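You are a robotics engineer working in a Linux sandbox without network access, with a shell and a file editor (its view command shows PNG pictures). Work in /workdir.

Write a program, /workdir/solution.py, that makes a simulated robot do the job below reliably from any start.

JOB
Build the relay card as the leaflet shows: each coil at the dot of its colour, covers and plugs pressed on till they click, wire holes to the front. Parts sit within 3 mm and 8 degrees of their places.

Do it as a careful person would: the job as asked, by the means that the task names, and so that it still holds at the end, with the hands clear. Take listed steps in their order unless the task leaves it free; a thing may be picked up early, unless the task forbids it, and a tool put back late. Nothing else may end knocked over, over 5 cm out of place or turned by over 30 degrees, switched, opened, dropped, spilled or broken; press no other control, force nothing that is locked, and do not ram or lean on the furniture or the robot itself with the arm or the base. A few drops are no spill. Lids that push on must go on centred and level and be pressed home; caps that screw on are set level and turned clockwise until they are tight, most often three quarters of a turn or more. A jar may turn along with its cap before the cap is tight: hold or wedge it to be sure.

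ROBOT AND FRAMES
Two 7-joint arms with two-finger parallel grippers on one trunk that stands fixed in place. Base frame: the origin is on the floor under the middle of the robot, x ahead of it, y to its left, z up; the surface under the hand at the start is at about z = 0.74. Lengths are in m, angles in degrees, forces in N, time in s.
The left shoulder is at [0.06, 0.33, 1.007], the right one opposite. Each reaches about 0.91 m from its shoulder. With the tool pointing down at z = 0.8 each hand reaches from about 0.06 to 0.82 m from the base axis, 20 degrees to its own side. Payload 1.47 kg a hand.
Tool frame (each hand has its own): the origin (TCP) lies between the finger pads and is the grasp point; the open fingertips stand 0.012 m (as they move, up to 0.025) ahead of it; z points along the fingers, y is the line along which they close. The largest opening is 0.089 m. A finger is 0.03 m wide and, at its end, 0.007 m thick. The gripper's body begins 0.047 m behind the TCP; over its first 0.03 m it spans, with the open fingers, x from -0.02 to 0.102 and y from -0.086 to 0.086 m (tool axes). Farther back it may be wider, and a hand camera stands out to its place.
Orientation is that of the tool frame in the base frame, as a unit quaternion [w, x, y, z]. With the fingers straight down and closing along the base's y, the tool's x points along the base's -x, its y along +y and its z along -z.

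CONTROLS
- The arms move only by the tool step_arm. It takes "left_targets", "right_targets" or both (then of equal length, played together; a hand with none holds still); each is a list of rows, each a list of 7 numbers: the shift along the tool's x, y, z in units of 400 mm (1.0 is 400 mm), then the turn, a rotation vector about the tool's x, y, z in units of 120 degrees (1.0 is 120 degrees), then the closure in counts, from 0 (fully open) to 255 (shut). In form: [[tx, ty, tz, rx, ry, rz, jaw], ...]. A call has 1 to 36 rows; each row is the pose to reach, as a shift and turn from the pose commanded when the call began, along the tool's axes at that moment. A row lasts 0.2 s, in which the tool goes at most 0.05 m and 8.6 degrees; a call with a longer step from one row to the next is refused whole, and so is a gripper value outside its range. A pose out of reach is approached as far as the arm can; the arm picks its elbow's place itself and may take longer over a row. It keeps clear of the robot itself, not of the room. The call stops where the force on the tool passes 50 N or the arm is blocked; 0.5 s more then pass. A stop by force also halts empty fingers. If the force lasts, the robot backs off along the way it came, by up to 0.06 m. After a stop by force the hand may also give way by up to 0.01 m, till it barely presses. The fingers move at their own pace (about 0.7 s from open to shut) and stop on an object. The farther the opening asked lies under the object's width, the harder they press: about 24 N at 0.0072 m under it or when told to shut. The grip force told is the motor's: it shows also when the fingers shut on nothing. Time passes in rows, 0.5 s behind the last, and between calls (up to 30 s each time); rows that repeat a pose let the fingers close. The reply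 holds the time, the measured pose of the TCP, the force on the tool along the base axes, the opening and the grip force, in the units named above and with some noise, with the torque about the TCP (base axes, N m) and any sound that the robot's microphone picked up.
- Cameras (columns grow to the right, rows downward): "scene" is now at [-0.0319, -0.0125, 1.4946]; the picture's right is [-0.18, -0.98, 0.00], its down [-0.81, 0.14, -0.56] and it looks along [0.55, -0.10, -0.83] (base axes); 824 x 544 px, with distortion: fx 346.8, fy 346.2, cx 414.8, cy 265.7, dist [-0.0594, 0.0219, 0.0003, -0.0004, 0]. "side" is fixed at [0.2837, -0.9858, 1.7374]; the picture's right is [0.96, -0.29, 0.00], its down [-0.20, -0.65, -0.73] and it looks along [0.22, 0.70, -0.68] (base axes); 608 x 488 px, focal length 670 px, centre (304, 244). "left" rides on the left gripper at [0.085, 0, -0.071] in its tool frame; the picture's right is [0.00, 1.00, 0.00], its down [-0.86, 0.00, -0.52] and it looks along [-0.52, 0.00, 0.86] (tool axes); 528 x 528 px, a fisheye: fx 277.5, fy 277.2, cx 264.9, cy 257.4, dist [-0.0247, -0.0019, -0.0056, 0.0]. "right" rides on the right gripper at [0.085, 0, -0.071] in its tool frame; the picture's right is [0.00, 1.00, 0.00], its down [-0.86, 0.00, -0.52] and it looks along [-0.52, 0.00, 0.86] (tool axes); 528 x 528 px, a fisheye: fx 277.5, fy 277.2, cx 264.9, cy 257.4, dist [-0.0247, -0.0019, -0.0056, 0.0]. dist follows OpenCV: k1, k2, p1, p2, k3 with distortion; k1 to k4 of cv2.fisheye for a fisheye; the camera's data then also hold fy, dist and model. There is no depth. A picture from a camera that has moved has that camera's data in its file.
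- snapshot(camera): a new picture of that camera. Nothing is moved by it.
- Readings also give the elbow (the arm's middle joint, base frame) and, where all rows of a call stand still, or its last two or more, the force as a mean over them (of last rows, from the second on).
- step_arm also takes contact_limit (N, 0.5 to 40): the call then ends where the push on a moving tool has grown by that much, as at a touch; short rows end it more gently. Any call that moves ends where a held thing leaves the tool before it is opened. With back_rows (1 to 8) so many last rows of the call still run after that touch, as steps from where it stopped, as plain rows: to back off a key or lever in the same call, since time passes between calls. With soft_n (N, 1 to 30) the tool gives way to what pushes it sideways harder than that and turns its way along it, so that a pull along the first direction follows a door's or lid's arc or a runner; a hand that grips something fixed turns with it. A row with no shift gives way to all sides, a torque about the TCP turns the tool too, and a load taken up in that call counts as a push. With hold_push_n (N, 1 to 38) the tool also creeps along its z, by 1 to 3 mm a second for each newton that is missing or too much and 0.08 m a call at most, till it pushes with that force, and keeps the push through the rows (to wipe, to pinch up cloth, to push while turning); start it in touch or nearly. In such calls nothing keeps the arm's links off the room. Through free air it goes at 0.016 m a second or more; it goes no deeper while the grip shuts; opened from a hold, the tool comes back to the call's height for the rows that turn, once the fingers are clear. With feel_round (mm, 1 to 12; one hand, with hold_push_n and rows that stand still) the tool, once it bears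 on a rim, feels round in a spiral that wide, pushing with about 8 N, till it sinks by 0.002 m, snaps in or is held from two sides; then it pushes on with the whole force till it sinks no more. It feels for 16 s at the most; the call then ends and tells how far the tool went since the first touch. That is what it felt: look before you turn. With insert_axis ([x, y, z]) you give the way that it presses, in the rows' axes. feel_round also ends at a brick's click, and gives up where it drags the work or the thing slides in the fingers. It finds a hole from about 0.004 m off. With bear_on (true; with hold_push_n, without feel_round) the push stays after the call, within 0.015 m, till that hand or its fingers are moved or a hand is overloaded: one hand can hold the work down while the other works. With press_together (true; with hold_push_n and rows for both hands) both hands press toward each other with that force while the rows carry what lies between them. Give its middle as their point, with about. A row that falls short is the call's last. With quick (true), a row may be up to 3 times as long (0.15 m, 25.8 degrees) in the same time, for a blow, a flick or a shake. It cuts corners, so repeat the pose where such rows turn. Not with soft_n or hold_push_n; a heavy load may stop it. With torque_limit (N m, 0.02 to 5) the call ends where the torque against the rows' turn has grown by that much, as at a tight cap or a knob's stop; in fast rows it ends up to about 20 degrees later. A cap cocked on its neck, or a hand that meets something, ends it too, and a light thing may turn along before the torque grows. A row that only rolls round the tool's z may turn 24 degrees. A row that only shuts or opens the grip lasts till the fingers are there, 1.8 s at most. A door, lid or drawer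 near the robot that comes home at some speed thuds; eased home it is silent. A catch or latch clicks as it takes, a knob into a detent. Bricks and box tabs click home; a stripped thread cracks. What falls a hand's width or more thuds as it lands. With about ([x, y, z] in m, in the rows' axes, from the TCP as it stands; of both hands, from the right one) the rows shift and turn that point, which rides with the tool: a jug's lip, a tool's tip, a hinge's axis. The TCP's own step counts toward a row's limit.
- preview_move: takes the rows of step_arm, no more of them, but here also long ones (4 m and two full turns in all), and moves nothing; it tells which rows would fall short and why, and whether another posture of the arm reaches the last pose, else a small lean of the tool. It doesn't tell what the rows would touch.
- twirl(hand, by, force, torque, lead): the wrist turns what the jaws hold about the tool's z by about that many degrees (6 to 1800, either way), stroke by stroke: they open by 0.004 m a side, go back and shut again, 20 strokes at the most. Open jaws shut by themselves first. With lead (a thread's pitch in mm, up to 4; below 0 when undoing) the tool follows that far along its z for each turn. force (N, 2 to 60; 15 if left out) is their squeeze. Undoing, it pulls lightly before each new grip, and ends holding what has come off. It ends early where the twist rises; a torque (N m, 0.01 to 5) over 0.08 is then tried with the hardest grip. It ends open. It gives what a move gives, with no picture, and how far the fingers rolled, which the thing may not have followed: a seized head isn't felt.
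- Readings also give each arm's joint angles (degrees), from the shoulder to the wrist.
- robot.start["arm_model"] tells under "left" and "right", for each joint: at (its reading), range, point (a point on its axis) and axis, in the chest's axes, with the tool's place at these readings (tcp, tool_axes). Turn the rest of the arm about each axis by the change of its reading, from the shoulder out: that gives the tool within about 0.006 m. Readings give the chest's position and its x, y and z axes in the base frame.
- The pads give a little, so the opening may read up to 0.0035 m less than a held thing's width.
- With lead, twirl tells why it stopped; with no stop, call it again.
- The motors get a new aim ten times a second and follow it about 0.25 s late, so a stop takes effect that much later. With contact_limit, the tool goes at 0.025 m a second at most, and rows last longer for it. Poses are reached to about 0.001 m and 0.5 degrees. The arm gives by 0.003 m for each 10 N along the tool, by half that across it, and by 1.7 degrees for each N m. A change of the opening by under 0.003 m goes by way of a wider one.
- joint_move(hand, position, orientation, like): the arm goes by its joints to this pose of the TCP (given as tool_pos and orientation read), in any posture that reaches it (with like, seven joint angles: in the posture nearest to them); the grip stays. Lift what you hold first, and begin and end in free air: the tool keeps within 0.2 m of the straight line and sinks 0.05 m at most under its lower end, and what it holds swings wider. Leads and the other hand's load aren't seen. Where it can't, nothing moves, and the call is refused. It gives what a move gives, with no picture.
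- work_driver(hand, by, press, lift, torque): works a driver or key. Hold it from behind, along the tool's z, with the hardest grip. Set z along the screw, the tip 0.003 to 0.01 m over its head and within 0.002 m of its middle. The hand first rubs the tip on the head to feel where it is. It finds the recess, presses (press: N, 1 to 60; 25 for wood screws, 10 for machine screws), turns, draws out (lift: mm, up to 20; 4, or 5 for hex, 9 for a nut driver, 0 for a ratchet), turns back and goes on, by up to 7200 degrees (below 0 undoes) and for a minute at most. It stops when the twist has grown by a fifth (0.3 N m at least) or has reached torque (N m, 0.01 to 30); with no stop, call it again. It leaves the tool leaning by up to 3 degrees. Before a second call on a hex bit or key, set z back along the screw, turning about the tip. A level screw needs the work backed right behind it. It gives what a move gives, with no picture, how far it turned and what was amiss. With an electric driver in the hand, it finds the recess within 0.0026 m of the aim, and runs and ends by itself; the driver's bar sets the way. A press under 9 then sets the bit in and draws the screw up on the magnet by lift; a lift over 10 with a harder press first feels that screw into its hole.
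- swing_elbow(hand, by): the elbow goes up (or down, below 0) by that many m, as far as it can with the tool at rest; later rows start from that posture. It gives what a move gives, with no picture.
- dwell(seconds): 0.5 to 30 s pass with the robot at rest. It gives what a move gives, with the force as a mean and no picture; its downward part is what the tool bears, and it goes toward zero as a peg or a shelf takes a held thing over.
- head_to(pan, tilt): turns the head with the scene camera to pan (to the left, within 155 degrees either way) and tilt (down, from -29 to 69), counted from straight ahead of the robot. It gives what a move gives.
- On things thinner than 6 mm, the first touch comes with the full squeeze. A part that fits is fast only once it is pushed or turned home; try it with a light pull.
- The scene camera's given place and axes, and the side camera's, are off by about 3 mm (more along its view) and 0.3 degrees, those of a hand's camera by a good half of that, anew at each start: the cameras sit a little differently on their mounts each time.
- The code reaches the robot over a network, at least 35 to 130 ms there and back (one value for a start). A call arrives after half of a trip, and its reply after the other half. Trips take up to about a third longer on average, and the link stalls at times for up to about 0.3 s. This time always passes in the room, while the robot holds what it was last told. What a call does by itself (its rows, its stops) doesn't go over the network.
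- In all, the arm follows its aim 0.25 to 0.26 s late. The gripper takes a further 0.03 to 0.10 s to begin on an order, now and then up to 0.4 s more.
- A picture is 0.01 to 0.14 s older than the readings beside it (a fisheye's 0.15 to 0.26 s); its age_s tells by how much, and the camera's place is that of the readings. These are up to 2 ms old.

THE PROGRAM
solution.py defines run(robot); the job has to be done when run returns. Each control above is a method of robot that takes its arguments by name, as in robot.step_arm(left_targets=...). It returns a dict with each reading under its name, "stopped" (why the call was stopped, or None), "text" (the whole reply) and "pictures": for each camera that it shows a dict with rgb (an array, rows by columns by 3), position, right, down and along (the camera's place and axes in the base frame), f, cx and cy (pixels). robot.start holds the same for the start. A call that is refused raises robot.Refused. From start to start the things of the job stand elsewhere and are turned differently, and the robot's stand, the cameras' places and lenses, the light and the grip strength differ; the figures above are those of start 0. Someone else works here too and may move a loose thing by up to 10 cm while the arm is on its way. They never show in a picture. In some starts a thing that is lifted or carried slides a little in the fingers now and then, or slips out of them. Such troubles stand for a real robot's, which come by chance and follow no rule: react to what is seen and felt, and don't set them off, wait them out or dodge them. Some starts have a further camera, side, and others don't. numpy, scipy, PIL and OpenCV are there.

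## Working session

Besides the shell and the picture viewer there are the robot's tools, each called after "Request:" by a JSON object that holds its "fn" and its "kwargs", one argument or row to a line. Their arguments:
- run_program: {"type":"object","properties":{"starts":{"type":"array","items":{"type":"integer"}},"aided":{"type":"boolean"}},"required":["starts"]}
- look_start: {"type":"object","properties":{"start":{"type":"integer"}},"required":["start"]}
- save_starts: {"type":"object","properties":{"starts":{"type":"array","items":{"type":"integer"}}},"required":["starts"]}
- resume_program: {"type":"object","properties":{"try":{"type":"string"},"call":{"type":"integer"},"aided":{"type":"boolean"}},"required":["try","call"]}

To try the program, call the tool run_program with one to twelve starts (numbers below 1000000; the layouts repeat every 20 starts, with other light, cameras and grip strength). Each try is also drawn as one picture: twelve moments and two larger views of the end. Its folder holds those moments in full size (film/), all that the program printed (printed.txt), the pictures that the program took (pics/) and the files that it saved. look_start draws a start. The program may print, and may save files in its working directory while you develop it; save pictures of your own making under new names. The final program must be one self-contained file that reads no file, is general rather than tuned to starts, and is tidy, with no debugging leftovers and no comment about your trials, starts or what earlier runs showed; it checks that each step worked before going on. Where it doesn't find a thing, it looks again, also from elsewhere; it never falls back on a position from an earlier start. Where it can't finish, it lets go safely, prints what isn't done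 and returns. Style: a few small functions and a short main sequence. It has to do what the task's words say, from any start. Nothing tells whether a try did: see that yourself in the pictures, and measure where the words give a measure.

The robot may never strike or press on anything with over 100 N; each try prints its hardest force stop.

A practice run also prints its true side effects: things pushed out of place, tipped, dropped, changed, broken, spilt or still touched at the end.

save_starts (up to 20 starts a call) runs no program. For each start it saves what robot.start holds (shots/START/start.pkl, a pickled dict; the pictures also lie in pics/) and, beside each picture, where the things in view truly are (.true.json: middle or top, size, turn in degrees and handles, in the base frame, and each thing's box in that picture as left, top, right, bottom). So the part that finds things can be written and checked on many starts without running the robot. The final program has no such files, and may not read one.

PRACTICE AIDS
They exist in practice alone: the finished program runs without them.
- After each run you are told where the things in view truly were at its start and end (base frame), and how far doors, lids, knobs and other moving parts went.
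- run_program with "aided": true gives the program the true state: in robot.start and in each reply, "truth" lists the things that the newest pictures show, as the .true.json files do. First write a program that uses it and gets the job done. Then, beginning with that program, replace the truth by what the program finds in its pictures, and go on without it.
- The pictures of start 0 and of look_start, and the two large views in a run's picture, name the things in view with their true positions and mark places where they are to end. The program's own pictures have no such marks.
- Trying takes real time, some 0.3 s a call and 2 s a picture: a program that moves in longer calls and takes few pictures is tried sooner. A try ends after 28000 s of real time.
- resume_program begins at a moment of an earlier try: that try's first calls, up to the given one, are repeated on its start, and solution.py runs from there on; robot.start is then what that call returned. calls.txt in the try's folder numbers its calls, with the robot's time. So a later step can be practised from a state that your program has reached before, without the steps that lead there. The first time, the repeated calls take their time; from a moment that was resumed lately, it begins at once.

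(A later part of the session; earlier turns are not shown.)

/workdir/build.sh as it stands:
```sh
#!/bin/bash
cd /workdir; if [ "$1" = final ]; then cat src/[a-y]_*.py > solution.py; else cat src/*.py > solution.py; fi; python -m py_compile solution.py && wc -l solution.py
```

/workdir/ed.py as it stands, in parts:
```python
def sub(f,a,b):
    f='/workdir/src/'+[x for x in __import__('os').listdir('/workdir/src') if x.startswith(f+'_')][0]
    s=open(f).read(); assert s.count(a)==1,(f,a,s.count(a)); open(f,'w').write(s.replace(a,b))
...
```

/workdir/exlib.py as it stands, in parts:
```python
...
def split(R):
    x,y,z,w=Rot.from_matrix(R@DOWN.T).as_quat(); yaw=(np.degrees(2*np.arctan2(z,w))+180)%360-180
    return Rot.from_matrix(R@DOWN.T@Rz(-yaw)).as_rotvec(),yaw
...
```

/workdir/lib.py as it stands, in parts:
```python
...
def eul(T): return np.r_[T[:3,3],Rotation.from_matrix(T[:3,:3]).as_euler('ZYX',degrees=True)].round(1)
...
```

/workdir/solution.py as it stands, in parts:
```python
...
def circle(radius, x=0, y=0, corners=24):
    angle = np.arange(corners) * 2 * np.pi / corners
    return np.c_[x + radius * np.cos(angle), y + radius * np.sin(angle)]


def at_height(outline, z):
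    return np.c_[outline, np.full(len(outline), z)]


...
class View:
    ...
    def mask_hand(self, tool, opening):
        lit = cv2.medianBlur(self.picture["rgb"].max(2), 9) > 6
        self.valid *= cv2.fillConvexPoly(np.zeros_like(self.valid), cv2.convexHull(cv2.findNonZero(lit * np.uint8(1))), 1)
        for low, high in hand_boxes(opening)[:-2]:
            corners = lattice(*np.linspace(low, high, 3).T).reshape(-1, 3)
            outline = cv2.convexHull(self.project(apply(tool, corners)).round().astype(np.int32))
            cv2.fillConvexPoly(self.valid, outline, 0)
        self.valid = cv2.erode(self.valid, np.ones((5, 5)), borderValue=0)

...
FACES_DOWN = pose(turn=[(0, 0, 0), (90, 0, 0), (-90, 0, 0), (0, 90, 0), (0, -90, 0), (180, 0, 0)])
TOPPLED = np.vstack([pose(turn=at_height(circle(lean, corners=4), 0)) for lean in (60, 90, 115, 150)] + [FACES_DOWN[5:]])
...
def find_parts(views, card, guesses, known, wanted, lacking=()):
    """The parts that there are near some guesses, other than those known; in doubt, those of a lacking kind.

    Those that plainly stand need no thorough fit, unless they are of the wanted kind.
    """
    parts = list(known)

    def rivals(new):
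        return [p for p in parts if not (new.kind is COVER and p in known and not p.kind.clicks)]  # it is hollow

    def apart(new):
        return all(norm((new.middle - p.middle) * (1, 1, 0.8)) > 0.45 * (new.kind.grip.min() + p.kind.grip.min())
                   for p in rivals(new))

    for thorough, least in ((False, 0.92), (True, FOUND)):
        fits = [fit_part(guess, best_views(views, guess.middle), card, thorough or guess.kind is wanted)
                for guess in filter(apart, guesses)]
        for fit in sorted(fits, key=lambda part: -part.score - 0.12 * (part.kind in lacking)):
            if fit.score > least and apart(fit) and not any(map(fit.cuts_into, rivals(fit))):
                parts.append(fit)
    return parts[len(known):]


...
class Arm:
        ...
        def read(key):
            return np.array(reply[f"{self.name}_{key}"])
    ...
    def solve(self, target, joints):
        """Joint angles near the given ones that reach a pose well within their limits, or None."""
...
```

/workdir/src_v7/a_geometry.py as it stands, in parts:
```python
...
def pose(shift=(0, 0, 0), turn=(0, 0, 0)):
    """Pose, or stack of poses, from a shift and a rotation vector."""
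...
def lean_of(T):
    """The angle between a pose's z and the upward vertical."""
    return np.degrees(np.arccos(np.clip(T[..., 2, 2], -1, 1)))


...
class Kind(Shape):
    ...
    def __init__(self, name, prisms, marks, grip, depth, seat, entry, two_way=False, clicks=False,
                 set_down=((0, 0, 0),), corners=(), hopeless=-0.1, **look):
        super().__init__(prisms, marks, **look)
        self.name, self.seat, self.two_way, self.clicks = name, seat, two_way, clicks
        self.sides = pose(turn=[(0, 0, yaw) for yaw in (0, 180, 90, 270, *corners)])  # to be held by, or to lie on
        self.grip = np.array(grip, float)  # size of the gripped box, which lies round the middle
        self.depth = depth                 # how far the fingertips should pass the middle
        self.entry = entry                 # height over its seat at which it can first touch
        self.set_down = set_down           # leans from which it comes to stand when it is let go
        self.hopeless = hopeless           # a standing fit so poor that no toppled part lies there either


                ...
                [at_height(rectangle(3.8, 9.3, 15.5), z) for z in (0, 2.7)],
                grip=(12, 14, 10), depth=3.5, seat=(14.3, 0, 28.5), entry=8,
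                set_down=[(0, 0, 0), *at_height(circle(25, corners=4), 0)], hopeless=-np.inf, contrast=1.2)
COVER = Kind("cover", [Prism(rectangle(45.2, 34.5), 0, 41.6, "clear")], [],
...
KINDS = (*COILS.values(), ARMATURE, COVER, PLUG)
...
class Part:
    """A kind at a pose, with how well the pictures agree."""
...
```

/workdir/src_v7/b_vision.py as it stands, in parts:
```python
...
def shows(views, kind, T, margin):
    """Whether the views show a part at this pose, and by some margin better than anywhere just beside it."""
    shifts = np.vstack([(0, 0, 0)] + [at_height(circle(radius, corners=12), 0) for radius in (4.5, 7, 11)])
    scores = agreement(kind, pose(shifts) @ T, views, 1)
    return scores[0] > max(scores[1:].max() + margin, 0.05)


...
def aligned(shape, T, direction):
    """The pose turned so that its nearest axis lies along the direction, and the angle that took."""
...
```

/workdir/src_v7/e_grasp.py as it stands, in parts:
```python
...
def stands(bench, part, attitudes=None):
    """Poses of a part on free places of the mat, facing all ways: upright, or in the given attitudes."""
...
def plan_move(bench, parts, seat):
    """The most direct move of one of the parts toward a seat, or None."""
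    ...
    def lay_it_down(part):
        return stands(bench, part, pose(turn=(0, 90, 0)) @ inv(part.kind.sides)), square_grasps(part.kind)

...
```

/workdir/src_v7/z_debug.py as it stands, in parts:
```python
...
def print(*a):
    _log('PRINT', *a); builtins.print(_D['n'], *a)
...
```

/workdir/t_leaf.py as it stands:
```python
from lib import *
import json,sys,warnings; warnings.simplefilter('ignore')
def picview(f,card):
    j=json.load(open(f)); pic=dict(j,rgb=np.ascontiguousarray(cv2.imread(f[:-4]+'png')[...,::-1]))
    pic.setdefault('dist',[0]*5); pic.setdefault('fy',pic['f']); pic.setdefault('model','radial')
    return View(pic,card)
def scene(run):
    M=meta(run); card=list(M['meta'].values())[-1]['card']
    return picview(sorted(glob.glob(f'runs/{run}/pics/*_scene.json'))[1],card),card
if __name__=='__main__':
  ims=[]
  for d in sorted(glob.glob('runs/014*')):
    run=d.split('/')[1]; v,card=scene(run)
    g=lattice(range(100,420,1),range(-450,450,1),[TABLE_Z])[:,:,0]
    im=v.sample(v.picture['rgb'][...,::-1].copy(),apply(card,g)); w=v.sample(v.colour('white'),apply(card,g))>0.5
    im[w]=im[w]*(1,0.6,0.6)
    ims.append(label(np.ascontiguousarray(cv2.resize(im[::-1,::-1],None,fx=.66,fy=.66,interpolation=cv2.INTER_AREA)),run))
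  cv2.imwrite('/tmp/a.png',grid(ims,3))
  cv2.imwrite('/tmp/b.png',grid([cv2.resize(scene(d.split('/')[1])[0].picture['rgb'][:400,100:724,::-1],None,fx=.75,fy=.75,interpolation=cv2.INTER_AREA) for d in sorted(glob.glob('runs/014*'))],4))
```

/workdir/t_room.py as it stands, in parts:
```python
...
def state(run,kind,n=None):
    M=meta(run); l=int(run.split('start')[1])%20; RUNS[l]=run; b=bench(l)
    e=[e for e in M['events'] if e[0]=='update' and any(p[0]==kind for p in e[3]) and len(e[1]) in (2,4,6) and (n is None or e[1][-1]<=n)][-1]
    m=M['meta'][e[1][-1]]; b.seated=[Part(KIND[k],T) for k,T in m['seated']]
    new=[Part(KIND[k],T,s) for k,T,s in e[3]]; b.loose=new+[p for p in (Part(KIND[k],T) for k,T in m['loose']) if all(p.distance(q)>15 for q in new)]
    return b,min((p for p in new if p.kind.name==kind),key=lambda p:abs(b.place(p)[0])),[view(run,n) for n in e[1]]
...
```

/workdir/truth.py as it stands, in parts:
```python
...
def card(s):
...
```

```bash
cd /workdir && cat src/z_debug.py; cat ed.py; cat lg.sh; cat sm.sh; cat t_sh.py; cat t_room.py; cat t_room2.py; ls; ls runs 2>/dev/null | tail -30
```

```text
# ================= debug only
import pickle, time, traceback, builtins, warnings
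warnings.simplefilter("ignore")
np.set_printoptions(suppress=True, precision=2, linewidth=220)
_D = dict(n=0, meta={}, bench=None, clock=0, events=[])
def _log(*a):
    with open('log.txt', 'a') as f: builtins.print(*a, file=f)
def print(*a):
    _log('PRINT', *a); builtins.print(_D['n'], *a)
def _rel(T):
    b = _D['bench']; T = inv(b.card) @ T if b is not None and b.card is not None else T
    return T
def _p(T, tool=False):
    R = T @ DOWN if tool else T
    e = Rotation.from_matrix(R[:3, :3]).as_euler('ZYX', degrees=True)
    return '(%.1f %.1f %.1f|%.1f %.1f %.1f)' % (*T[:3, 3], *e)
def _s(x, rel=True):
    if isinstance(x, Part): return '%s%s%.2f' % (x.kind.name, _p(_rel(x.pose) if x.pose[2, 3] > 300 else DOWN @ x.pose), x.score)
    if isinstance(x, Grasp): return 'G[%.1f %s w%.1f o%d]' % (x.cost, _p(x.tool, True), x.width, x.opening)
    if isinstance(x, np.ndarray) and x.shape == (4, 4) and x[2, 3] < 300: return _p(DOWN @ x)
    if isinstance(x, (Kind, Arm)): return x.name
    if isinstance(x, View): return 'v%d' % getattr(x, 'n', -1)
    if isinstance(x, (Bench, dict)): return ''
    if isinstance(x, np.ndarray) and x.shape == (4, 4): return _p(_rel(x), x[2, 2] < -0.3)
    if isinstance(x, (list, tuple)): return '[%d]' % len(x) if len(x) > 3 and isinstance(x[0], np.ndarray) else '[' + ' '.join(map(_s, x)) + ']'
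    if isinstance(x, float): return '%.2f' % x
    return str(x)
class _Robot:
    def __init__(s, r): s.r = r; s.start = r.start; s.Refused = r.Refused
    def __getattr__(s, name):
        def call(**k):
            try: o = getattr(s.r, name)(**k)
            except s.Refused as e:
                _D['n'] += 1; _log(_D['n'], name, 'REFUSED', e); raise
            _D['n'] += 1; h = k.get('hand') or ('left' if 'left_targets' in k else 'right' if 'right_targets' in k else None)
            if name == 'snapshot':
                _D['truth'] = o.get('truth'); _log(' ', _D['n'], 'snap', k['camera']); return o
            if h is None: _log(' ', _D['n'], name, k); return o
            w, x, y, z = o[h + '_orientation']; T = pose(np.array(o[h + '_tool_pos']) * 1000, Rotation.from_quat([x, y, z, w]).as_rotvec(degrees=True))
            extra = [l for l in o['text'].split('\n') if l and not l.startswith(('left_', 'right_', 'clock', 'chest', 'head', 'left joints', 'right joints'))]
            opts = {a[:4]: b for a, b in k.items() if a in ('contact_limit', 'hold_push_n', 'feel_round', 'soft_n')}
            if name == 'joint_move': opts = 'J%s d%.0f' % (np.round(o[h + '_joint angles']).astype(int).tolist(), abs(np.subtract(k['like'], o[h + '_joint angles'])).max())
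            _log(' ', _D['n'], '%.0fs' % o['clock'], h[0], name[0], _p(_rel(T), True), 'F', np.round(o.get(h + '_mean force', o[h + '_contact_force']), 1), 'w%.1f' % (1000 * o[h + '_gripper_width']), 'g%.0f' % o[h + '_gripper_force'], opts or '', 'STOP ' + str(o['stopped']) if o['stopped'] else '', *[e for e in extra if not o['stopped'] or str(o['stopped']) not in e])
            return o
        return call
def _wrap(f):
    def g(*a, **k):
        t = time.process_time(); n = _D['n']
        if f.__name__ in ('fill',): _log('==', n, f.__name__, *map(_s, a))
        r = f(*a, **k); _log('>', f.__name__, '->', _s(r), 'cpu%.1f' % (time.process_time() - t))
        if f.__name__ == 'pick': _D['events'].append((f.__name__, _D['n'], a[1].kind.name, r, [a[1].pose]))
        return r
    return g
for _n in 'fill plan_move plan_nudge pick calibrate insert set_down'.split():
    if _n in globals(): globals()[_n] = _wrap(globals()[_n])
def _upd(s, views, area, wanted=None, f=Bench.update):
    old = list(s.loose); t = time.process_time(); f(s, views, area, wanted); new = [p for p in s.loose if p not in old]
    _D['events'].append(('update', [v.n for v in views], area, [(p.kind.name, p.pose, p.score) for p in new], None))
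    _log('> update', _s(views), _s(new), 'n', len(s.loose) + len(s.seated), 'cpu%.1f' % (time.process_time() - t))
Bench.update = _upd
def shows(views, kind, T, margin, f=shows):
    shifts = np.vstack([(0, 0, 0)] + [at_height(circle(radius, corners=12), 0) for radius in (4.5, 7, 11)])
    a = agreement(kind, pose(shifts) @ T, views, 1); r = f(views, kind, T, margin)
    _log('> shows', _s(views), kind.name, _s(T), '%.2f %.2f' % (a[0], a[0] - a[1:].max()), r); return r
def _sink(s, h, f=Arm.sink):
    pass
    r = f(s, h); _log('> sink over %.1f' % (s.tool[2, 3] - h - 4)); return r
Arm.sink = _sink
_init, _look, _run = Bench.__init__, Arm.look, run
def _init2(s, r): _D['bench'] = s; _init(s, r)
def _look2(s, card):
    v = _look(s, card); v.n = _D['n']
    _D['meta'][v.n] = dict(h=s.name, tool=s.tool, opening=s.opening, card=card, correction=s.correction, truth=_D['truth'], pic={k: x for k, x in v.picture.items() if k != 'rgb'},
                           seated=[(p.kind.name, p.pose) for p in _D['bench'].seated], loose=[(p.kind.name, p.pose) for p in _D['bench'].loose])
    return v
Bench.__init__, Arm.look = _init2, _look2
def run(robot):
    t = time.time()
    try: _run(_Robot(robot))
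    except Exception: print(traceback.format_exc()[-900:])
    pickle.dump(dict(meta=_D['meta'], events=_D['events'], tall=_D['bench'].tall), open('meta.pkl', 'wb'))
    import resource; _log('real', int(time.time() - t), 'cpu', int(time.process_time()), 'rss', resource.getrusage(0).ru_maxrss // 1024)
def sub(f,a,b):
    f='/workdir/src/'+[x for x in __import__('os').listdir('/workdir/src') if x.startswith(f+'_')][0]
    s=open(f).read(); assert s.count(a)==1,(f,a,s.count(a)); open(f,'w').write(s.replace(a,b))
def between(f,a,b,new):
    f='/workdir/src/'+[x for x in __import__('os').listdir('/workdir/src') if x.startswith(f+'_')][0]
    s=open(f).read(); i=s.index(a); j=s.index(b,i) if b else len(s); open(f,'w').write(s[:i]+new+s[j:])
#!/bin/bash
sed -E -e 's/STOP stopped in row [0-9]+ \([a-z]+ hand\): the force on the tool changed.*as the tool got/TOUCH/; s/STOP stopped in row [0-9]+ \([a-z]+ hand\)/STOP/; s/; the commanded pose is now the measured one//; s/F \[ *-?0\.[0-9]? +-?0\.[0-9]? +-?0\.[0-9]? *\]//; s/-0\.0([ |)])/0\1/g; s/ 0\.0([ |)])/ 0\1/g; s/ +/ /g' runs/$1/log.txt
#!/bin/bash
for r in "$@"; do echo -n "$r"; ./lg.sh $r | grep -E "^> sink|'feel'|^== |heard: snap|set_down|^PRINT Set" | sed -E 's/^== ([0-9]+) fill (.)[a-z]* ?(c?)[a-z]*\(.*/ |\2\3@\1/; s/> sink over//; s/.*feel.: ([0-9]).*touch: \[([^]]*)\](.*)/ F\1[\2]\3/; s/0\.00([0-9])([0-9])/\1.\2/g; s/.*TOUCH heard: snap/ */; s/ heard: snap/*/; s/> set_down.*/ DOWN/; s/PRINT Setback: (.{0,60}).*/ !!\1/; s/, /,/g' | tr -d '\n'; echo; tail -1 runs/$r/log.txt | cut -c1-60; done
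from lib import *
for f in sorted(glob.glob('runs/01[0-6]_*/log.txt')):
    run=f.split('/')[1]; L=open(f).read().split('\n')
    for i,l in enumerate(L):
        m=re.match(r'> shows \[v(\d+)\] ([a-z ]+) \(([^|]*)\|[^)]*\) (\S+) (\S+) False',l)
        if m and any('no longer' in x for x in L[i:i+7]):
            v=meta(run)['meta'][int(m[1])]; p=np.array(m[3].split(),float); d=None
            if v['truth']: d=min([norm((apply(inv(v['card']),np.array(t['centre'])*1000)-p)[:2]) for t in v['truth'] if t['name'].endswith(m[2])]+[999]); d='true %.0f'%d
            else:
                Q=[np.array(mm[1].split(),float) for x in [x for x in L[i:] if x.startswith('> update')][:3] for mm in re.finditer(m[2]+r'\(([^|]*)\|',x)]; d='seen %.0f'%min([norm((q-p)[:2]) for q in Q]+[999])
            print(run,m[1],m[2],p,m[4],m[5],d)
from t_cov import *
def state(run,kind,n=None):
    M=meta(run); l=int(run.split('start')[1])%20; RUNS[l]=run; b=bench(l)
    e=[e for e in M['events'] if e[0]=='update' and any(p[0]==kind for p in e[3]) and len(e[1]) in (2,4,6) and (n is None or e[1][-1]<=n)][-1]
    m=M['meta'][e[1][-1]]; b.seated=[Part(KIND[k],T) for k,T in m['seated']]
    new=[Part(KIND[k],T,s) for k,T,s in e[3]]; b.loose=new+[p for p in (Part(KIND[k],T) for k,T in m['loose']) if all(p.distance(q)>15 for q in new)]
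    return b,min((p for p in new if p.kind.name==kind),key=lambda p:abs(b.place(p)[0])),[view(run,n) for n in e[1]]
if __name__=='__main__':
  ims=[]
  for run,kind in (('015_start126','armature'),('015_start135','plug')):
    b,p,V=state(run,kind); print(eul(inv(b.card)@p.pose),p.score,compare(p,V[0].m['truth'])[1:])
    ims+=[draw(v,p.kind,p.pose,70,400) for v in V[:4]]
  cv2.imwrite('/tmp/a.png',grid(ims,4))
from t_room import *
for run,kind,n in (('015_start126','armature',None),('015_start135','plug',None),('015_start136','purple coil',400),('015_start136','purple coil',470),('015_start121','purple coil',250),('015_start121','purple coil',330)):
    b,p,V=state(run,kind,n); seat=Part(p.kind,b.card@pose(np.add(p.kind.seat,(0,-90,0)))); t=time.time(); m=plan_move(b,[p],seat)
    print(run,eul(inv(b.card)@p.pose),b.place(p),m and (m.part is p,m.grasp.cost,skew_of(m.grasp.tool),eul(inv(b.card)@m.goal)),'%.1fs'%(time.time()-t))
    if not m:
        O=pinches(p,b.card); S=b.solids(without=p); S=S[gaps(S,p.middle)<230]; R=[]
        for g in O:
            T=p.pose@g.tool; R.append(min(gaps(S,apply(T@pose((0,0,-d)),hand_points(o))).min() for d,o in ((0,round(g.width)),(0,g.opening),(12,g.opening),(25,g.opening))))
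        print(len(O),'options')
        for i in np.argsort(R)[::-1][:8]: g=O[i]; print('   room %.1f'%R[i],eul(inv(b.card)@p.pose@g.tool@pose((0,0,tip_reach(g.width)))@DOWN),'w %.1f o%d'%(g.width,g.opening),[b.can_reach(a,p.pose@g.tool) for a in b.arms])
__pycache__
build.sh
cal3.pkl
cal4.pkl
col.py
col2.py
e1.py
e10.py
e11.py
e12.py
e13.py
e14.py
e15.py
e16.py
e17.py
e2.py
e3.py
e4.py
e5.py
e6.py
e7.py
e8.py
e9.py
ed.py
exlib.py
iktest.py
lg.sh
lib.py
lst.py
lst.txt
meas.py
meas2.py
meas3.py
mem.log
mem0.txt
mem1.txt
o.png
o1.txt
o2.txt
pics
runs
shots
sm.sh
solution.py
src
src_v1
src_v2
src_v3
src_v4
src_v5
src_v6
src_v7
start0
stress.py
stress2.py
t1.py
t_arm.py
t_bare.py
t_cal.py
t_cal2.py
t_coil.py
t_coil2.py
t_col.py
t_cov.py
t_cov2.py
t_cov3.py
t_down.py
t_false.py
t_gap.py
t_held.py
t_held2.py
t_high.py
t_jm.py
t_leaf.py
t_leaf2.py
t_leaf3.py
t_lie.py
t_lie2.py
t_lie3.py
t_maps.py
t_mem.py
t_parts.py
t_plan.py
t_plug.py
t_plug2.py
t_pur.py
t_reach.py
t_reach2.py
t_reg.py
t_room.py
t_room2.py
t_room3.py
t_room4.py
t_see.py
t_see2.py
t_see3.py
t_sh.py
t_spots.py
t_spots2.py
t_stage.py
t_there.py
t_there2.py
t_top.py
t_top2.py
t_top3.py
t_under.py
t_upd.py
truth.py
v
vw.py
014_start110
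014_start111
014_start113
014_start114
014_start116
014_start117
014_start118
014_start119
015_start121
015_start123
015_start125
015_start126
015_start127
015_start129
015_start131
015_start132
015_start133
015_start135
015_start136
015_start138
016_start141
016_start143
016_start144
016_start145
016_start147
016_start149
016_start152
016_start153
016_start155
016_start156
```

```bash
cd /workdir && python t_sh.py; cat stress2.py; cat t_cov.py | head -30
```

```text
010_start47 177 armature [-165.2  326.2  -13.1] -0.95 -0.44 seen 180
010_start55 248 armature [-124.1   88.4    4.4] -0.85 -0.09 seen 64
011_start65 520 plug [-123.3 -128.1   -3.3] -0.77 -0.52 seen 33
012_start82 1116 cover [-120.5  137.     1.4] 0.60 -0.28 true 11
014_start113 268 armature [110.5 258.1  -7. ] -0.64 -0.04 seen 72
015_start131 767 cover [-77.8  -6.9  19.5] 0.45 -0.10 true 20
015_start133 842 cover [  51.1 -259.7   -2.5] -0.17 0.22 true 1
015_start135 811 cover [-134.5   11.5   -5.7] 0.60 -0.36 true 2
016_start141 593 cover [ 86.  -42.8  18.5] -0.04 0.05 true 20
016_start145 606 armature [-113.4   10.1    9.9] -0.19 -0.05 true 35
016_start152 349 cover [ -13.4 -179.7   -2.6] -0.98 -0.19 true 64
016_start153 636 cover [  48.1 -261.1   -4.3] -0.18 0.25 true 1
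016_start155 356 armature [-85.4  78.7   8.4] -0.63 -0.11 true 79

# ================= practice only: opens the fingers on the way, to test the recovery
_S = dict(rng=None, n=0)
class _Cap(Exception): pass
def insert(bench, kind, grasp, held, seat, f=insert):
    if _S['rng'] is None:
        r = _S['rng'] = np.random.default_rng(int(abs(bench.robot.start['left_tool_pos'][0]) * 1e4) + int(bench.card[0, 3] * 100)); _S['when'] = {r.integers(0, 8), r.integers(8, 16)}; _S['tug'] = {r.integers(8, 12), r.integers(12, 16)}
    r, arm = _S['rng'], bench.arm
    if len(bench.seated) in _S['when']:
        _S['when'].remove(len(bench.seated))
        for _ in range(30):
            a = r.uniform(0.2, 1.0); p = (1 - a) * (arm.tool @ held)[:3, 3] + a * seat[:3, 3]
            T = pose(turn=(0, 0, r.uniform(0, 360))) @ pose(turn=(0, r.choice([0, 10, 20, 40]), 0)) @ DOWN @ held
            T[:3, 3] = 0; T[:3, 3] = p[0], p[1], CARD_HEIGHT + 58 - apply(T, kind.edges)[:, 2].min()
            if bench.can_reach(arm, T @ inv(held)):
                bench.travel(T @ inv(held), load=apply(held, kind.points)); arm.move(arm.aim, 60)
                raise Setback('STRESS drop ' + kind.name)
    return f(bench, kind, grasp, held, seat)
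def fill(bench, seat, f=fill):
    if time.process_time() > 1000: raise _Cap('cap')
    return f(bench, seat)
def _note(s, reply, f=Arm.note):
    f(s, reply); b = _D['bench']
    if len(getattr(b, 'seated', ())) in _S.get('tug', ()) and s.asked_opening == 0 and reply.get('stopped') and (s.clicked or _S['rng'].random() < 0.3):
        if s.clicked: _S['tug'].remove(len(b.seated))
        _log('> UNCLEAR, was', s.clicked); s.clicked = UNCLEAR
    return reply
Arm.note = _note
def _stock(s, f=Bench.take_stock):
    if time.process_time() > 1000: raise _Cap('cap')
    return f(s)
Bench.take_stock = _stock
import os; os.environ['OMP_NUM_THREADS']=os.environ['OPENBLAS_NUM_THREADS']='1'
from t_leaf import *
import sys,warnings; warnings.simplefilter('ignore')
class Fake:
    class Refused(Exception): pass
    def __init__(s,n): s.start=load(f'shots/{n}/start.pkl')
RUNS={int(d.split('start')[1].split('/')[0])%20:d.split('/')[1] for d in sorted(glob.glob('runs/01[012]_*/meta.pkl'))}
def bench(l):
    M=meta(RUNS[l]); b=Bench(Fake(l)); v,card=scene(RUNS[l]); b.leaflet=find_leaflet(v,find_card(View(v.picture),CARD_HEIGHT)); b.set_card(card)
    b.use=lambda arm: None; b.look_from=lambda tools: tools; b.arm=b.arms[0]
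    return b
if __name__=='__main__':
  for l in range(20):
    b=bench(l); out=[]
    for y in range(-350,400,50):
        xs=[x for x in range(90,400,2) if gaps(b.tall,apply(b.card,(x,y,0))).min()<0]; out.append(xs[0] if xs else 0)
    print(l,b.card[:2,3].round(),' '.join('%3d'%x for x in out))
```

```bash
cd /workdir && python - <<'E'
from ed import *
sub('b','''    return scores[0] > max(scores[1:].max() + margin, 0.05)
''','''    lead = scores[0] - scores[1:].max()
    return lead > margin and scores[0] + 2 * max(lead, 0) > 0.05
''')
sub('a','''set_down=((0, 0, 0),), corners=(), hopeless=-0.1, **look):''','''set_down=((0, 0, 0),), corners=(), tippy=(), hopeless=-0.1, **look):''')
sub('a','''        self.sides = pose(turn=[(0, 0, yaw) for yaw in (0, 180, 90, 270, *corners)])  # to be held by, or to lie on
''','''        yaws = (0, 180, 90, 270, *corners)  # of the sides to be held by and, but for the tippy ones, to lie on
        self.sides = pose(turn=[(0, 0, yaw) for yaw in yaws])
        self.lying = pose(turn=(0, 90, 0)) @ inv(self.sides[~np.isin(yaws, tippy)])
''')
sub('a','''grip=(12, 14, 10), depth=3.5, seat=(14.3, 0, 28.5), entry=8,
''','''grip=(12, 14, 10), depth=3.5, seat=(14.3, 0, 28.5), entry=8, tippy=(0, 180),
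''')
sub('e','''stands(bench, part, pose(turn=(0, 90, 0)) @ inv(part.kind.sides)), square''','''stands(bench, part, part.kind.lying), square''')
E
./build.sh && cat > t_lay.py <<'E'
from t_room import *
for k in KINDS: print(k.name,[tuple(T[2,:3].round(2)) for T in k.lying])
for run,kind,n in (('016_start145','armature',420),('016_start145','armature',None),('016_start147','armature',None)):
    b,p,V=state(run,kind,n); seat=Part(p.kind,b.card@pose(np.add(p.kind.seat,(0,-90,0))))
    for _ in range(4):
        t=time.time(); m=plan_move(b,[p],seat)
        print(run,eul(inv(b.card)@p.pose),m and (m.final,m.arm.name,m.part is p,round(m.grasp.cost),eul(inv(b.card)@m.goal),m.goal[2,:3].round(2)),'%.1fs'%(time.time()-t))
        if not m or m.final: break
        b.loose.remove(p); p=Part(p.kind,m.goal); 
        if lean_of(p.pose)<45: p=Part(p.kind,aligned(p.kind,p.pose,np.array([0,0,1]))[0])
        b.loose.append(p)
E
python t_lay.py; cat lib.py | head -30
```

```text
1417 solution.py
white coil [(np.float64(-1.0), np.float64(0.0), np.float64(0.0)), (np.float64(1.0), np.float64(-0.0), np.float64(0.0)), (np.float64(-0.0), np.float64(-1.0), np.float64(0.0)), (np.float64(0.0), np.float64(1.0), np.float64(0.0)), (np.float64(-0.77), np.float64(-0.64), np.float64(0.0)), (np.float64(0.77), np.float64(-0.64), np.float64(0.0)), (np.float64(0.77), np.float64(0.64), np.float64(0.0)), (np.float64(-0.77), np.float64(0.64), np.float64(0.0))]
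purple coil [(np.float64(-1.0), np.float64(0.0), np.float64(0.0)), (np.float64(1.0), np.float64(-0.0), np.float64(0.0)), (np.float64(-0.0), np.float64(-1.0), np.float64(0.0)), (np.float64(0.0), np.float64(1.0), np.float64(0.0)), (np.float64(-0.77), np.float64(-0.64), np.float64(0.0)), (np.float64(0.77), np.float64(-0.64), np.float64(0.0)), (np.float64(0.77), np.float64(0.64), np.float64(0.0)), (np.float64(-0.77), np.float64(0.64), np.float64(0.0))]
armature [(np.float64(-0.0), np.float64(-1.0), np.float64(0.0)), (np.float64(0.0), np.float64(1.0), np.float64(0.0))]
cover [(np.float64(-1.0), np.float64(0.0), np.float64(0.0)), (np.float64(1.0), np.float64(-0.0), np.float64(0.0)), (np.float64(-0.0), np.float64(-1.0), np.float64(0.0)), (np.float64(0.0), np.float64(1.0), np.float64(0.0))]
plug [(np.float64(-1.0), np.float64(0.0), np.float64(0.0)), (np.float64(1.0), np.float64(-0.0), np.float64(0.0)), (np.float64(-0.0), np.float64(-1.0), np.float64(0.0)), (np.float64(0.0), np.float64(1.0), np.float64(0.0))]
016_start145 [-113.6    9.8    9.9  179.1    0.  -180. ] (False, 'left', True, 33, array([-142.8,   10. ,    7.8,   90. ,    0. ,   90. ]), array([0., 1., 0.])) 4.6s
016_start145 [-142.8   10.     7.8   90.     0.    90. ] (False, 'left', True, 5, array([-135. ,   13.3,    1.6,    0. ,    0. ,   25. ]), array([0.  , 0.42, 0.91])) 2.2s
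016_start145 [-135.    10.     0.8   -0.     0.     0. ] (True, 'left', True, 0, array([ 14.3, -90. ,  28.5,  -0. ,   0. ,   0. ]), array([0., 0., 1.])) 0.1s
016_start145 [-113.4   10.1    9.9 -179.8    0.  -180. ] (False, 'left', True, 33, array([-142.8,   10. ,    7.8,   90. ,    0. ,   90. ]), array([0., 1., 0.])) 5.1s
016_start145 [-142.8   10.     7.8   90.     0.    90. ] (False, 'left', True, 5, array([-135. ,   13.3,    1.6,    0. ,    0. ,   25. ]), array([0.  , 0.42, 0.91])) 3.0s
016_start145 [-135.    10.     0.8   -0.     0.     0. ] (True, 'left', True, 0, array([ 14.3, -90. ,  28.5,  -0. ,   0. ,   0. ]), array([0., 0., 1.])) 0.1s
016_start147 [-116.5   11.3    9.3 -179.3   -0.  -180. ] (False, 'left', True, 66, array([-142.8,   10. ,    7.8,   90. ,   -0. ,   90. ]), array([0., 1., 0.])) 4.6s
016_start147 [-142.8   10.     7.8   90.    -0.    90. ] (False, 'left', True, 5, array([-135. ,   13.3,    1.6,    0. ,    0. ,   25. ]), array([0.  , 0.42, 0.91])) 2.8s
016_start147 [-135.    10.     0.8    0.     0.     0. ] (True, 'left', True, 0, array([ 14.3, -90. ,  28.5,  -0. ,   0. ,   0. ]), array([0., 0., 1.])) 0.1s
import glob,pickle,time
for f in sorted(glob.glob('/workdir/src/[a-y]_*.py')): exec(compile(open(f).read(),f,'exec'))
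np.set_printoptions(suppress=True,precision=2,linewidth=200)
def load(f): return pickle.load(open(f,'rb'))
def oldview(f,card=None,c=np.zeros(9)):
    d=load(f); T=np.eye(4); T[:3,:3]=d['R']; T[:3,3]=d['p']*1000
    v=View(d['pic'],card,c,T if d['pic']['model']=='fisheye' else None,d['w']*1000); v.truth=d['truth']; v.h=d['h']; return v
def draw(v,shape,T,half=45,size=300,c=None):
    c=v.project(apply(T,shape.middle)) if c is None else c; z=size/2/half
    M=np.array([[z,0,-(c[0]-half)*z],[0,z,-(c[1]-half)*z]],float)
    im=cv2.warpAffine(np.ascontiguousarray(v.picture['rgb'][...,::-1]),M,(size,size),flags=cv2.INTER_CUBIC)
    ok=shape.visible(shape.edges,apply(inv(T),v.pose[:3,3]))
    for u in v.project(apply(T,shape.edges[ok])):
        val=v.valid[int(np.clip(u[1],0,v.valid.shape[0]-1)),int(np.clip(u[0],0,v.valid.shape[1]-1))]; u=(u-c+half)*z
        cv2.circle(im,(int(u[0]*8),int(u[1]*8)),7,(0,0,255) if val else (255,128,0),-1,cv2.LINE_AA,3)
    return np.ascontiguousarray(im[::-1,::-1])
def label(im,t): cv2.putText(im,t,(2,12),0,0.42,(0,0,0),3); cv2.putText(im,t,(2,12),0,0.42,(0,255,255),1); return im
def grid(ims,n):
    ims=list(ims)
    while len(ims)%n: ims.append(np.zeros_like(ims[0]))
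    return np.vstack([np.hstack(ims[i:i+n]) for i in range(0,len(ims),n)])
def compare(p,truth):
    lo=np.min([q.low for q in p.kind.prisms],0); hi=np.max([q.high for q in p.kind.prisms],0); c=apply(p.pose,(lo+hi)/2)
    T=[t for t in truth if t['name'].endswith(p.kind.name)]
    if not T: return None
    t=min(T,key=lambda t:norm(np.array(t['centre'])*1000-c)); e=c-np.array(t['centre'])*1000
    if norm(e)>10: return None
    yaw=np.degrees(np.arctan2(-p.pose[1,1],-p.pose[0,1])); m=180 if p.kind.two_way else 360
    return t,e,(yaw-t['yaw']+m/2)%m-m/2,np.degrees(np.arccos(np.clip(p.pose[2,2],-1,1)))-t['tilt']
KIND={k.name:k for k in KINDS}
```

```bash
cd /workdir && for r in 016_start143 016_start152 016_start156 016_start141 016_start144 016_start149 016_start153 016_start155; do echo "#### $r"; ./lg.sh $r | grep -B3 -A7 "heard:.*pop" | cut -c1-210; done | head -120
```

```text
#### 016_start143
#### 016_start152
 437 881s r s (17.3 30.3 49.6|0 0 -0.1) F [ 0. 0.3 -3.9] w34.8 g28 {'cont': 4} TOUCH heard: snap
> UNCLEAR, was True
> sink over 0.6
 438 883s r s (18.5 29.8 54.9|0 0.1 0) w34.8 g28 heard: pop
 439 884s r s (18.2 29.9 50.8|0 0.2 0) F [-1. 0.1 -0.7] w34.8 g28 {'cont': 12} 
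 440 885s r s (17.6 29.8 49.1|0 -0.1 -0.2) F [-5.1 -1.7 7.6] w34.8 g28 {'hold': 18, 'feel': 3} STOP: it sank and bears again, or is held from two sides the right tool went since the first touch: [-0.0006, -0.00
 441 887s r s (17.5 29.8 49.1|0.1 -0.1 -0.2) w46.1 g0 
> insert -> home cpu0.1
 442 888s r s (17.6 29.8 49.1|0.1 -0.1 -0.2) w46.1 g0 
 443 889s r s (17.1 30.4 74.2|0.1 -0.1 -0.1) w46.1 g0 
 444 890s r s (17.1 29.4 97.1|0.1 -0.1 -0.2) w46.1 g0 
#### 016_start156
> UNCLEAR, was True
> sink over -0.0
 463 953s r s (18.9 30.0 50.6|0.1 0 0.3) F [ 2. 2.7 -4.6] w34.7 g28 
 464 954s r s (19.2 30.1 50.4|0.1 0.2 0.1) F [-0.6 -0.8 3.7] w34.7 g28 {'cont': 12} heard: pop
 465 956s r s (19.0 29.9 49.5|0.1 0.2 0.1) F [-2.7 -1.9 10.3] w34.7 g28 {'hold': 18, 'feel': 3} STOP: it sank and bears again, or is held from two sides the right tool went since the first touch: [-0.0001, 0.00
 466 957s r s (19.1 29.9 49.5|0.1 0.2 0.1) w46.1 g0 
> insert -> home cpu0.1
 467 958s r s (19.0 29.9 49.5|0.1 0.2 0.1) w46.1 g0 
 468 959s r s (19.1 30.1 74.5|0.1 0.2 0.1) w46.1 g0 
 469 960s r s (19.2 31.1 96.2|0.1 0.2 0.1) w46.1 g0 
 470 snap right
#### 016_start141
 537 1197s r s (19.9 29.6 48.7|-0.2 0.2 -0.1) w34.6 g28 {'cont': 4} TOUCH heard: snap
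> UNCLEAR, was True
> sink over 0.8
 538 1199s r s (19.3 30.3 52.8|-0.2 0.2 0) w34.6 g28 heard: pop
 539 1200s r s (19.6 29.4 49.8|-0.2 0.2 0) w34.6 g28 {'cont': 12} 
 540 1202s r s (19.6 29.6 48.6|-0.2 0.2 -0.2) F [-2.7 -2.6 9.5] w34.6 g28 {'hold': 18, 'feel': 3} STOP: it sank and bears again, or is held from two sides the right tool went since the first touch: [0.0, 0.0001
 541 1204s r s (19.7 29.6 48.6|-0.2 0.2 -0.2) w46.0 g0 
> insert -> home cpu0.0
 542 1204s r s (19.6 29.6 48.6|-0.2 0.2 -0.2) w46.0 g0 
 543 1205s r s (19.9 30.0 72.1|-0.2 0.2 -0.2) w46.0 g0 
 544 1206s r s (19.5 29.6 95.0|-0.2 0.2 -0.2) w46.0 g0 
#### 016_start144
#### 016_start149
 501 1158s r s (19.6 30.2 48.9|0.1 0.1 -0.1) w34.6 g28 {'cont': 4} TOUCH heard: snap
> UNCLEAR, was True
> sink over 0.2
 502 1160s r s (19.8 29.5 52.7|0 0 0) F [ 0.2 0.2 -1.6] w34.6 g28 heard: pop
 503 1162s r s (19.5 30.0 49.9|0 0.1 0) F [-0.4 -0.2 1.9] w34.6 g28 {'cont': 12} 
 504 1164s r s (19.4 30.2 48.8|0 0.1 -0.1) F [-3.4 -1.3 10.2] w34.6 g28 {'hold': 18, 'feel': 3} STOP: it sank and bears again, or is held from two sides the right tool went since the first touch: [-0.0001, 0.00
 505 1166s r s (19.4 30.3 47.9|0 0.1 -0.1) w46.1 g0 
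> insert -> home cpu0.0
 506 1167s r s (19.3 30.3 47.9|0 0.1 -0.1) w46.1 g0 
 507 1168s r s (18.1 30.2 72.8|0 0 0) w46.1 g0 
 508 1169s r s (18.6 30.6 96.3|0 0.1 -0.1) w46.1 g0 
#### 016_start153
#### 016_start155
```

```bash
cd /workdir && for x in "016_start152 440" "016_start156 465" "016_start141 540" "016_start149 504"; do set -- $x; ./lg.sh $1 | grep "^ $2 " | cut -c150-; done; grep -c "heard" runs/014_*/log.txt; grep -h -o "heard:.*" runs/01[0-6]_*/log.txt | sort | uniq -c
```

```text
es the right tool went since the first touch: [-0.0006, -0.0002, -0.0008] heard: snap
des the right tool went since the first touch: [-0.0001, 0.0002, -0.0008] heard: snap
sides the right tool went since the first touch: [0.0, 0.0001, -0.0008] heard: snap
des the right tool went since the first touch: [-0.0001, 0.0001, -0.0008] heard: snap
runs/014_start100/log.txt:8
runs/014_start102/log.txt:8
runs/014_start106/log.txt:8
runs/014_start108/log.txt:8
runs/014_start110/log.txt:8
runs/014_start111/log.txt:8
runs/014_start113/log.txt:0
runs/014_start114/log.txt:8
runs/014_start116/log.txt:8
runs/014_start117/log.txt:8
runs/014_start118/log.txt:10
runs/014_start119/log.txt:8
     14 heard: pop
    297 heard: snap
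      7 heard: snap stops so far: 1, the hardest at 55 N
      1 heard: snap, pop
      1 heard: thud
      1 heard: thud, thud
```

```bash
cd /workdir && rm -rf src_v8 && cp -r src src_v8 && ./build.sh final && (python -m pyflakes solution.py 2>&1 | head); python - <<'E'
import ast,re,collections
s=open('solution.py').read(); t=ast.parse(s)
names=[n.name for n in ast.walk(t) if isinstance(n,(ast.FunctionDef,ast.ClassDef))]+[x.id for n in t.body if isinstance(n,ast.Assign) for x in ast.walk(n) if isinstance(x,ast.Name) and isinstance(x.ctx,ast.Store)]+[x.attr for x in ast.walk(t) if isinstance(x,ast.Attribute) and isinstance(x.ctx,ast.Store)]
print('unused',[n for n in set(names) if len(re.findall(r'\b'+n+r'\b',s))<2])
print('long',[(i+1,len(l)) for i,l in enumerate(s.split('\n')) if len(l)>120])
print(sorted([(n.end_lineno-n.lineno+1,n.name) for n in ast.walk(t) if isinstance(n,ast.FunctionDef)])[-8:])
E
grep -n -i -E "truth|debug|pickle|open\(|trial|stress" solution.py; df -h /workdir | tail -1; free -g | head -2
```

```text
1333 solution.py
python3.13: No module named pyflakes
unused ['run']
long [(317, 122), (493, 121), (704, 121), (886, 121)]
[(21, 'find_parts'), (23, 'guesses_by'), (23, 'make'), (26, 'fit_part'), (27, 'pick'), (28, 'plan_move'), (31, 'plan_grasp'), (34, 'insert')]
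/dev/vda        252G  6.8G   75G   9% /
               total        used        free      shared  buff/cache   available
Mem:               3           0           3           0           0           3
```

```bash
cd /workdir && sed -n '317p;493p;704p;886p' solution.py && python - <<'E'
from ed import *
sub('b','''        lit = cv2.medianBlur(self.picture["rgb"].max(2), 9) > 6
        self.valid *= cv2.fillConvexPoly(np.zeros_like(self.valid), cv2.convexHull(cv2.findNonZero(lit * np.uint8(1))), 1)
''','''        lit = np.uint8(cv2.medianBlur(self.picture["rgb"].max(2), 9) > 6)
        self.valid *= cv2.fillConvexPoly(np.zeros_like(self.valid), cv2.convexHull(cv2.findNonZero(lit)), 1)
''')
sub('b','''            if fit.score > least and apart(fit) and not any(map(fit.cuts_into, rivals(fit))):''','''            if fit.score > least and apart(fit) and not any(map(fit.cuts_into, rivals(fit))):''')
E
./build.sh final; awk 'length>120{print NR": "$0}' solution.py
```

```text
        self.valid *= cv2.fillConvexPoly(np.zeros_like(self.valid), cv2.convexHull(cv2.findNonZero(lit * np.uint8(1))), 1)
TOPPLED = np.vstack([pose(turn=at_height(circle(lean, corners=4), 0)) for lean in (60, 90, 115, 150)] + [FACES_DOWN[5:]])
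        return self.solve(target, np.array([-self.side * bearing, 10, 0, 125, 0, 45, self.side * (yaw - bearing) - 180]))
        return Counter(p.kind for p in self.seats) - Counter(p.kind for p in self.loose + self.seated if p.score > least)
1333 solution.py
493: TOPPLED = np.vstack([pose(turn=at_height(circle(lean, corners=4), 0)) for lean in (60, 90, 115, 150)] + [FACES_DOWN[5:]])
704:         return self.solve(target, np.array([-self.side * bearing, 10, 0, 125, 0, 45, self.side * (yaw - bearing) - 180]))
886:         return Counter(p.kind for p in self.seats) - Counter(p.kind for p in self.loose + self.seated if p.score > least)
```

```bash
cd /workdir && python - <<'E'
from ed import *
sub('b','''TOPPLED = np.vstack([pose(turn=at_height(circle(lean, corners=4), 0)) for lean in (60, 90, 115, 150)] + [FACES_DOWN[5:]])
''','''TOPPLED = pose(turn=np.vstack([at_height(circle(lean, corners=4), 0) for lean in (60, 90, 115, 150)] + [(180, 0, 0)]))
''')
sub('c','''        return self.solve(target, np.array([-self.side * bearing, 10, 0, 125, 0, 45, self.side * (yaw - bearing) - 180]))
''','''        roll = self.side * (yaw - bearing) - 180
        return self.solve(target, np.array([-self.side * bearing, 10, 0, 125, 0, 45, roll]))
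''')
sub('d','''        return Counter(p.kind for p in self.seats) - Counter(p.kind for p in self.loose + self.seated if p.score > least)
''','''        seen = Counter(part.kind for part in self.loose + self.seated if part.score > least)
        return Counter(seat.kind for seat in self.seats) - seen
''')
E
./build.sh final; awk 'length>120{print NR": "$0}' solution.py; python -c "
import solution as s, numpy as np
print(s.TOPPLED.shape, np.allclose(s.TOPPLED[-1], s.FACES_DOWN[5]))"; python t_lay.py | tail -3; rm -rf src_v8; cp -r src src_v8; cp solution.py final_v8.py; md5sum solution.py
```

```text
1335 solution.py
(17, 4, 4) True
016_start147 [-116.5   11.3    9.3 -179.3   -0.  -180. ] (False, 'left', True, 66, array([-142.8,   10. ,    7.8,   90. ,   -0. ,   90. ]), array([0., 1., 0.])) 6.4s
016_start147 [-142.8   10.     7.8   90.    -0.    90. ] (False, 'left', True, 5, array([-135. ,   13.3,    1.6,    0. ,    0. ,   25. ]), array([0.  , 0.42, 0.91])) 3.0s
016_start147 [-135.    10.     0.8    0.     0.     0. ] (True, 'left', True, 0, array([ 14.3, -90. ,  28.5,  -0. ,   0. ,   0. ]), array([0., 0., 1.])) 0.1s
f39999d7de4483cdff72961cd0ea135f  solution.py
```

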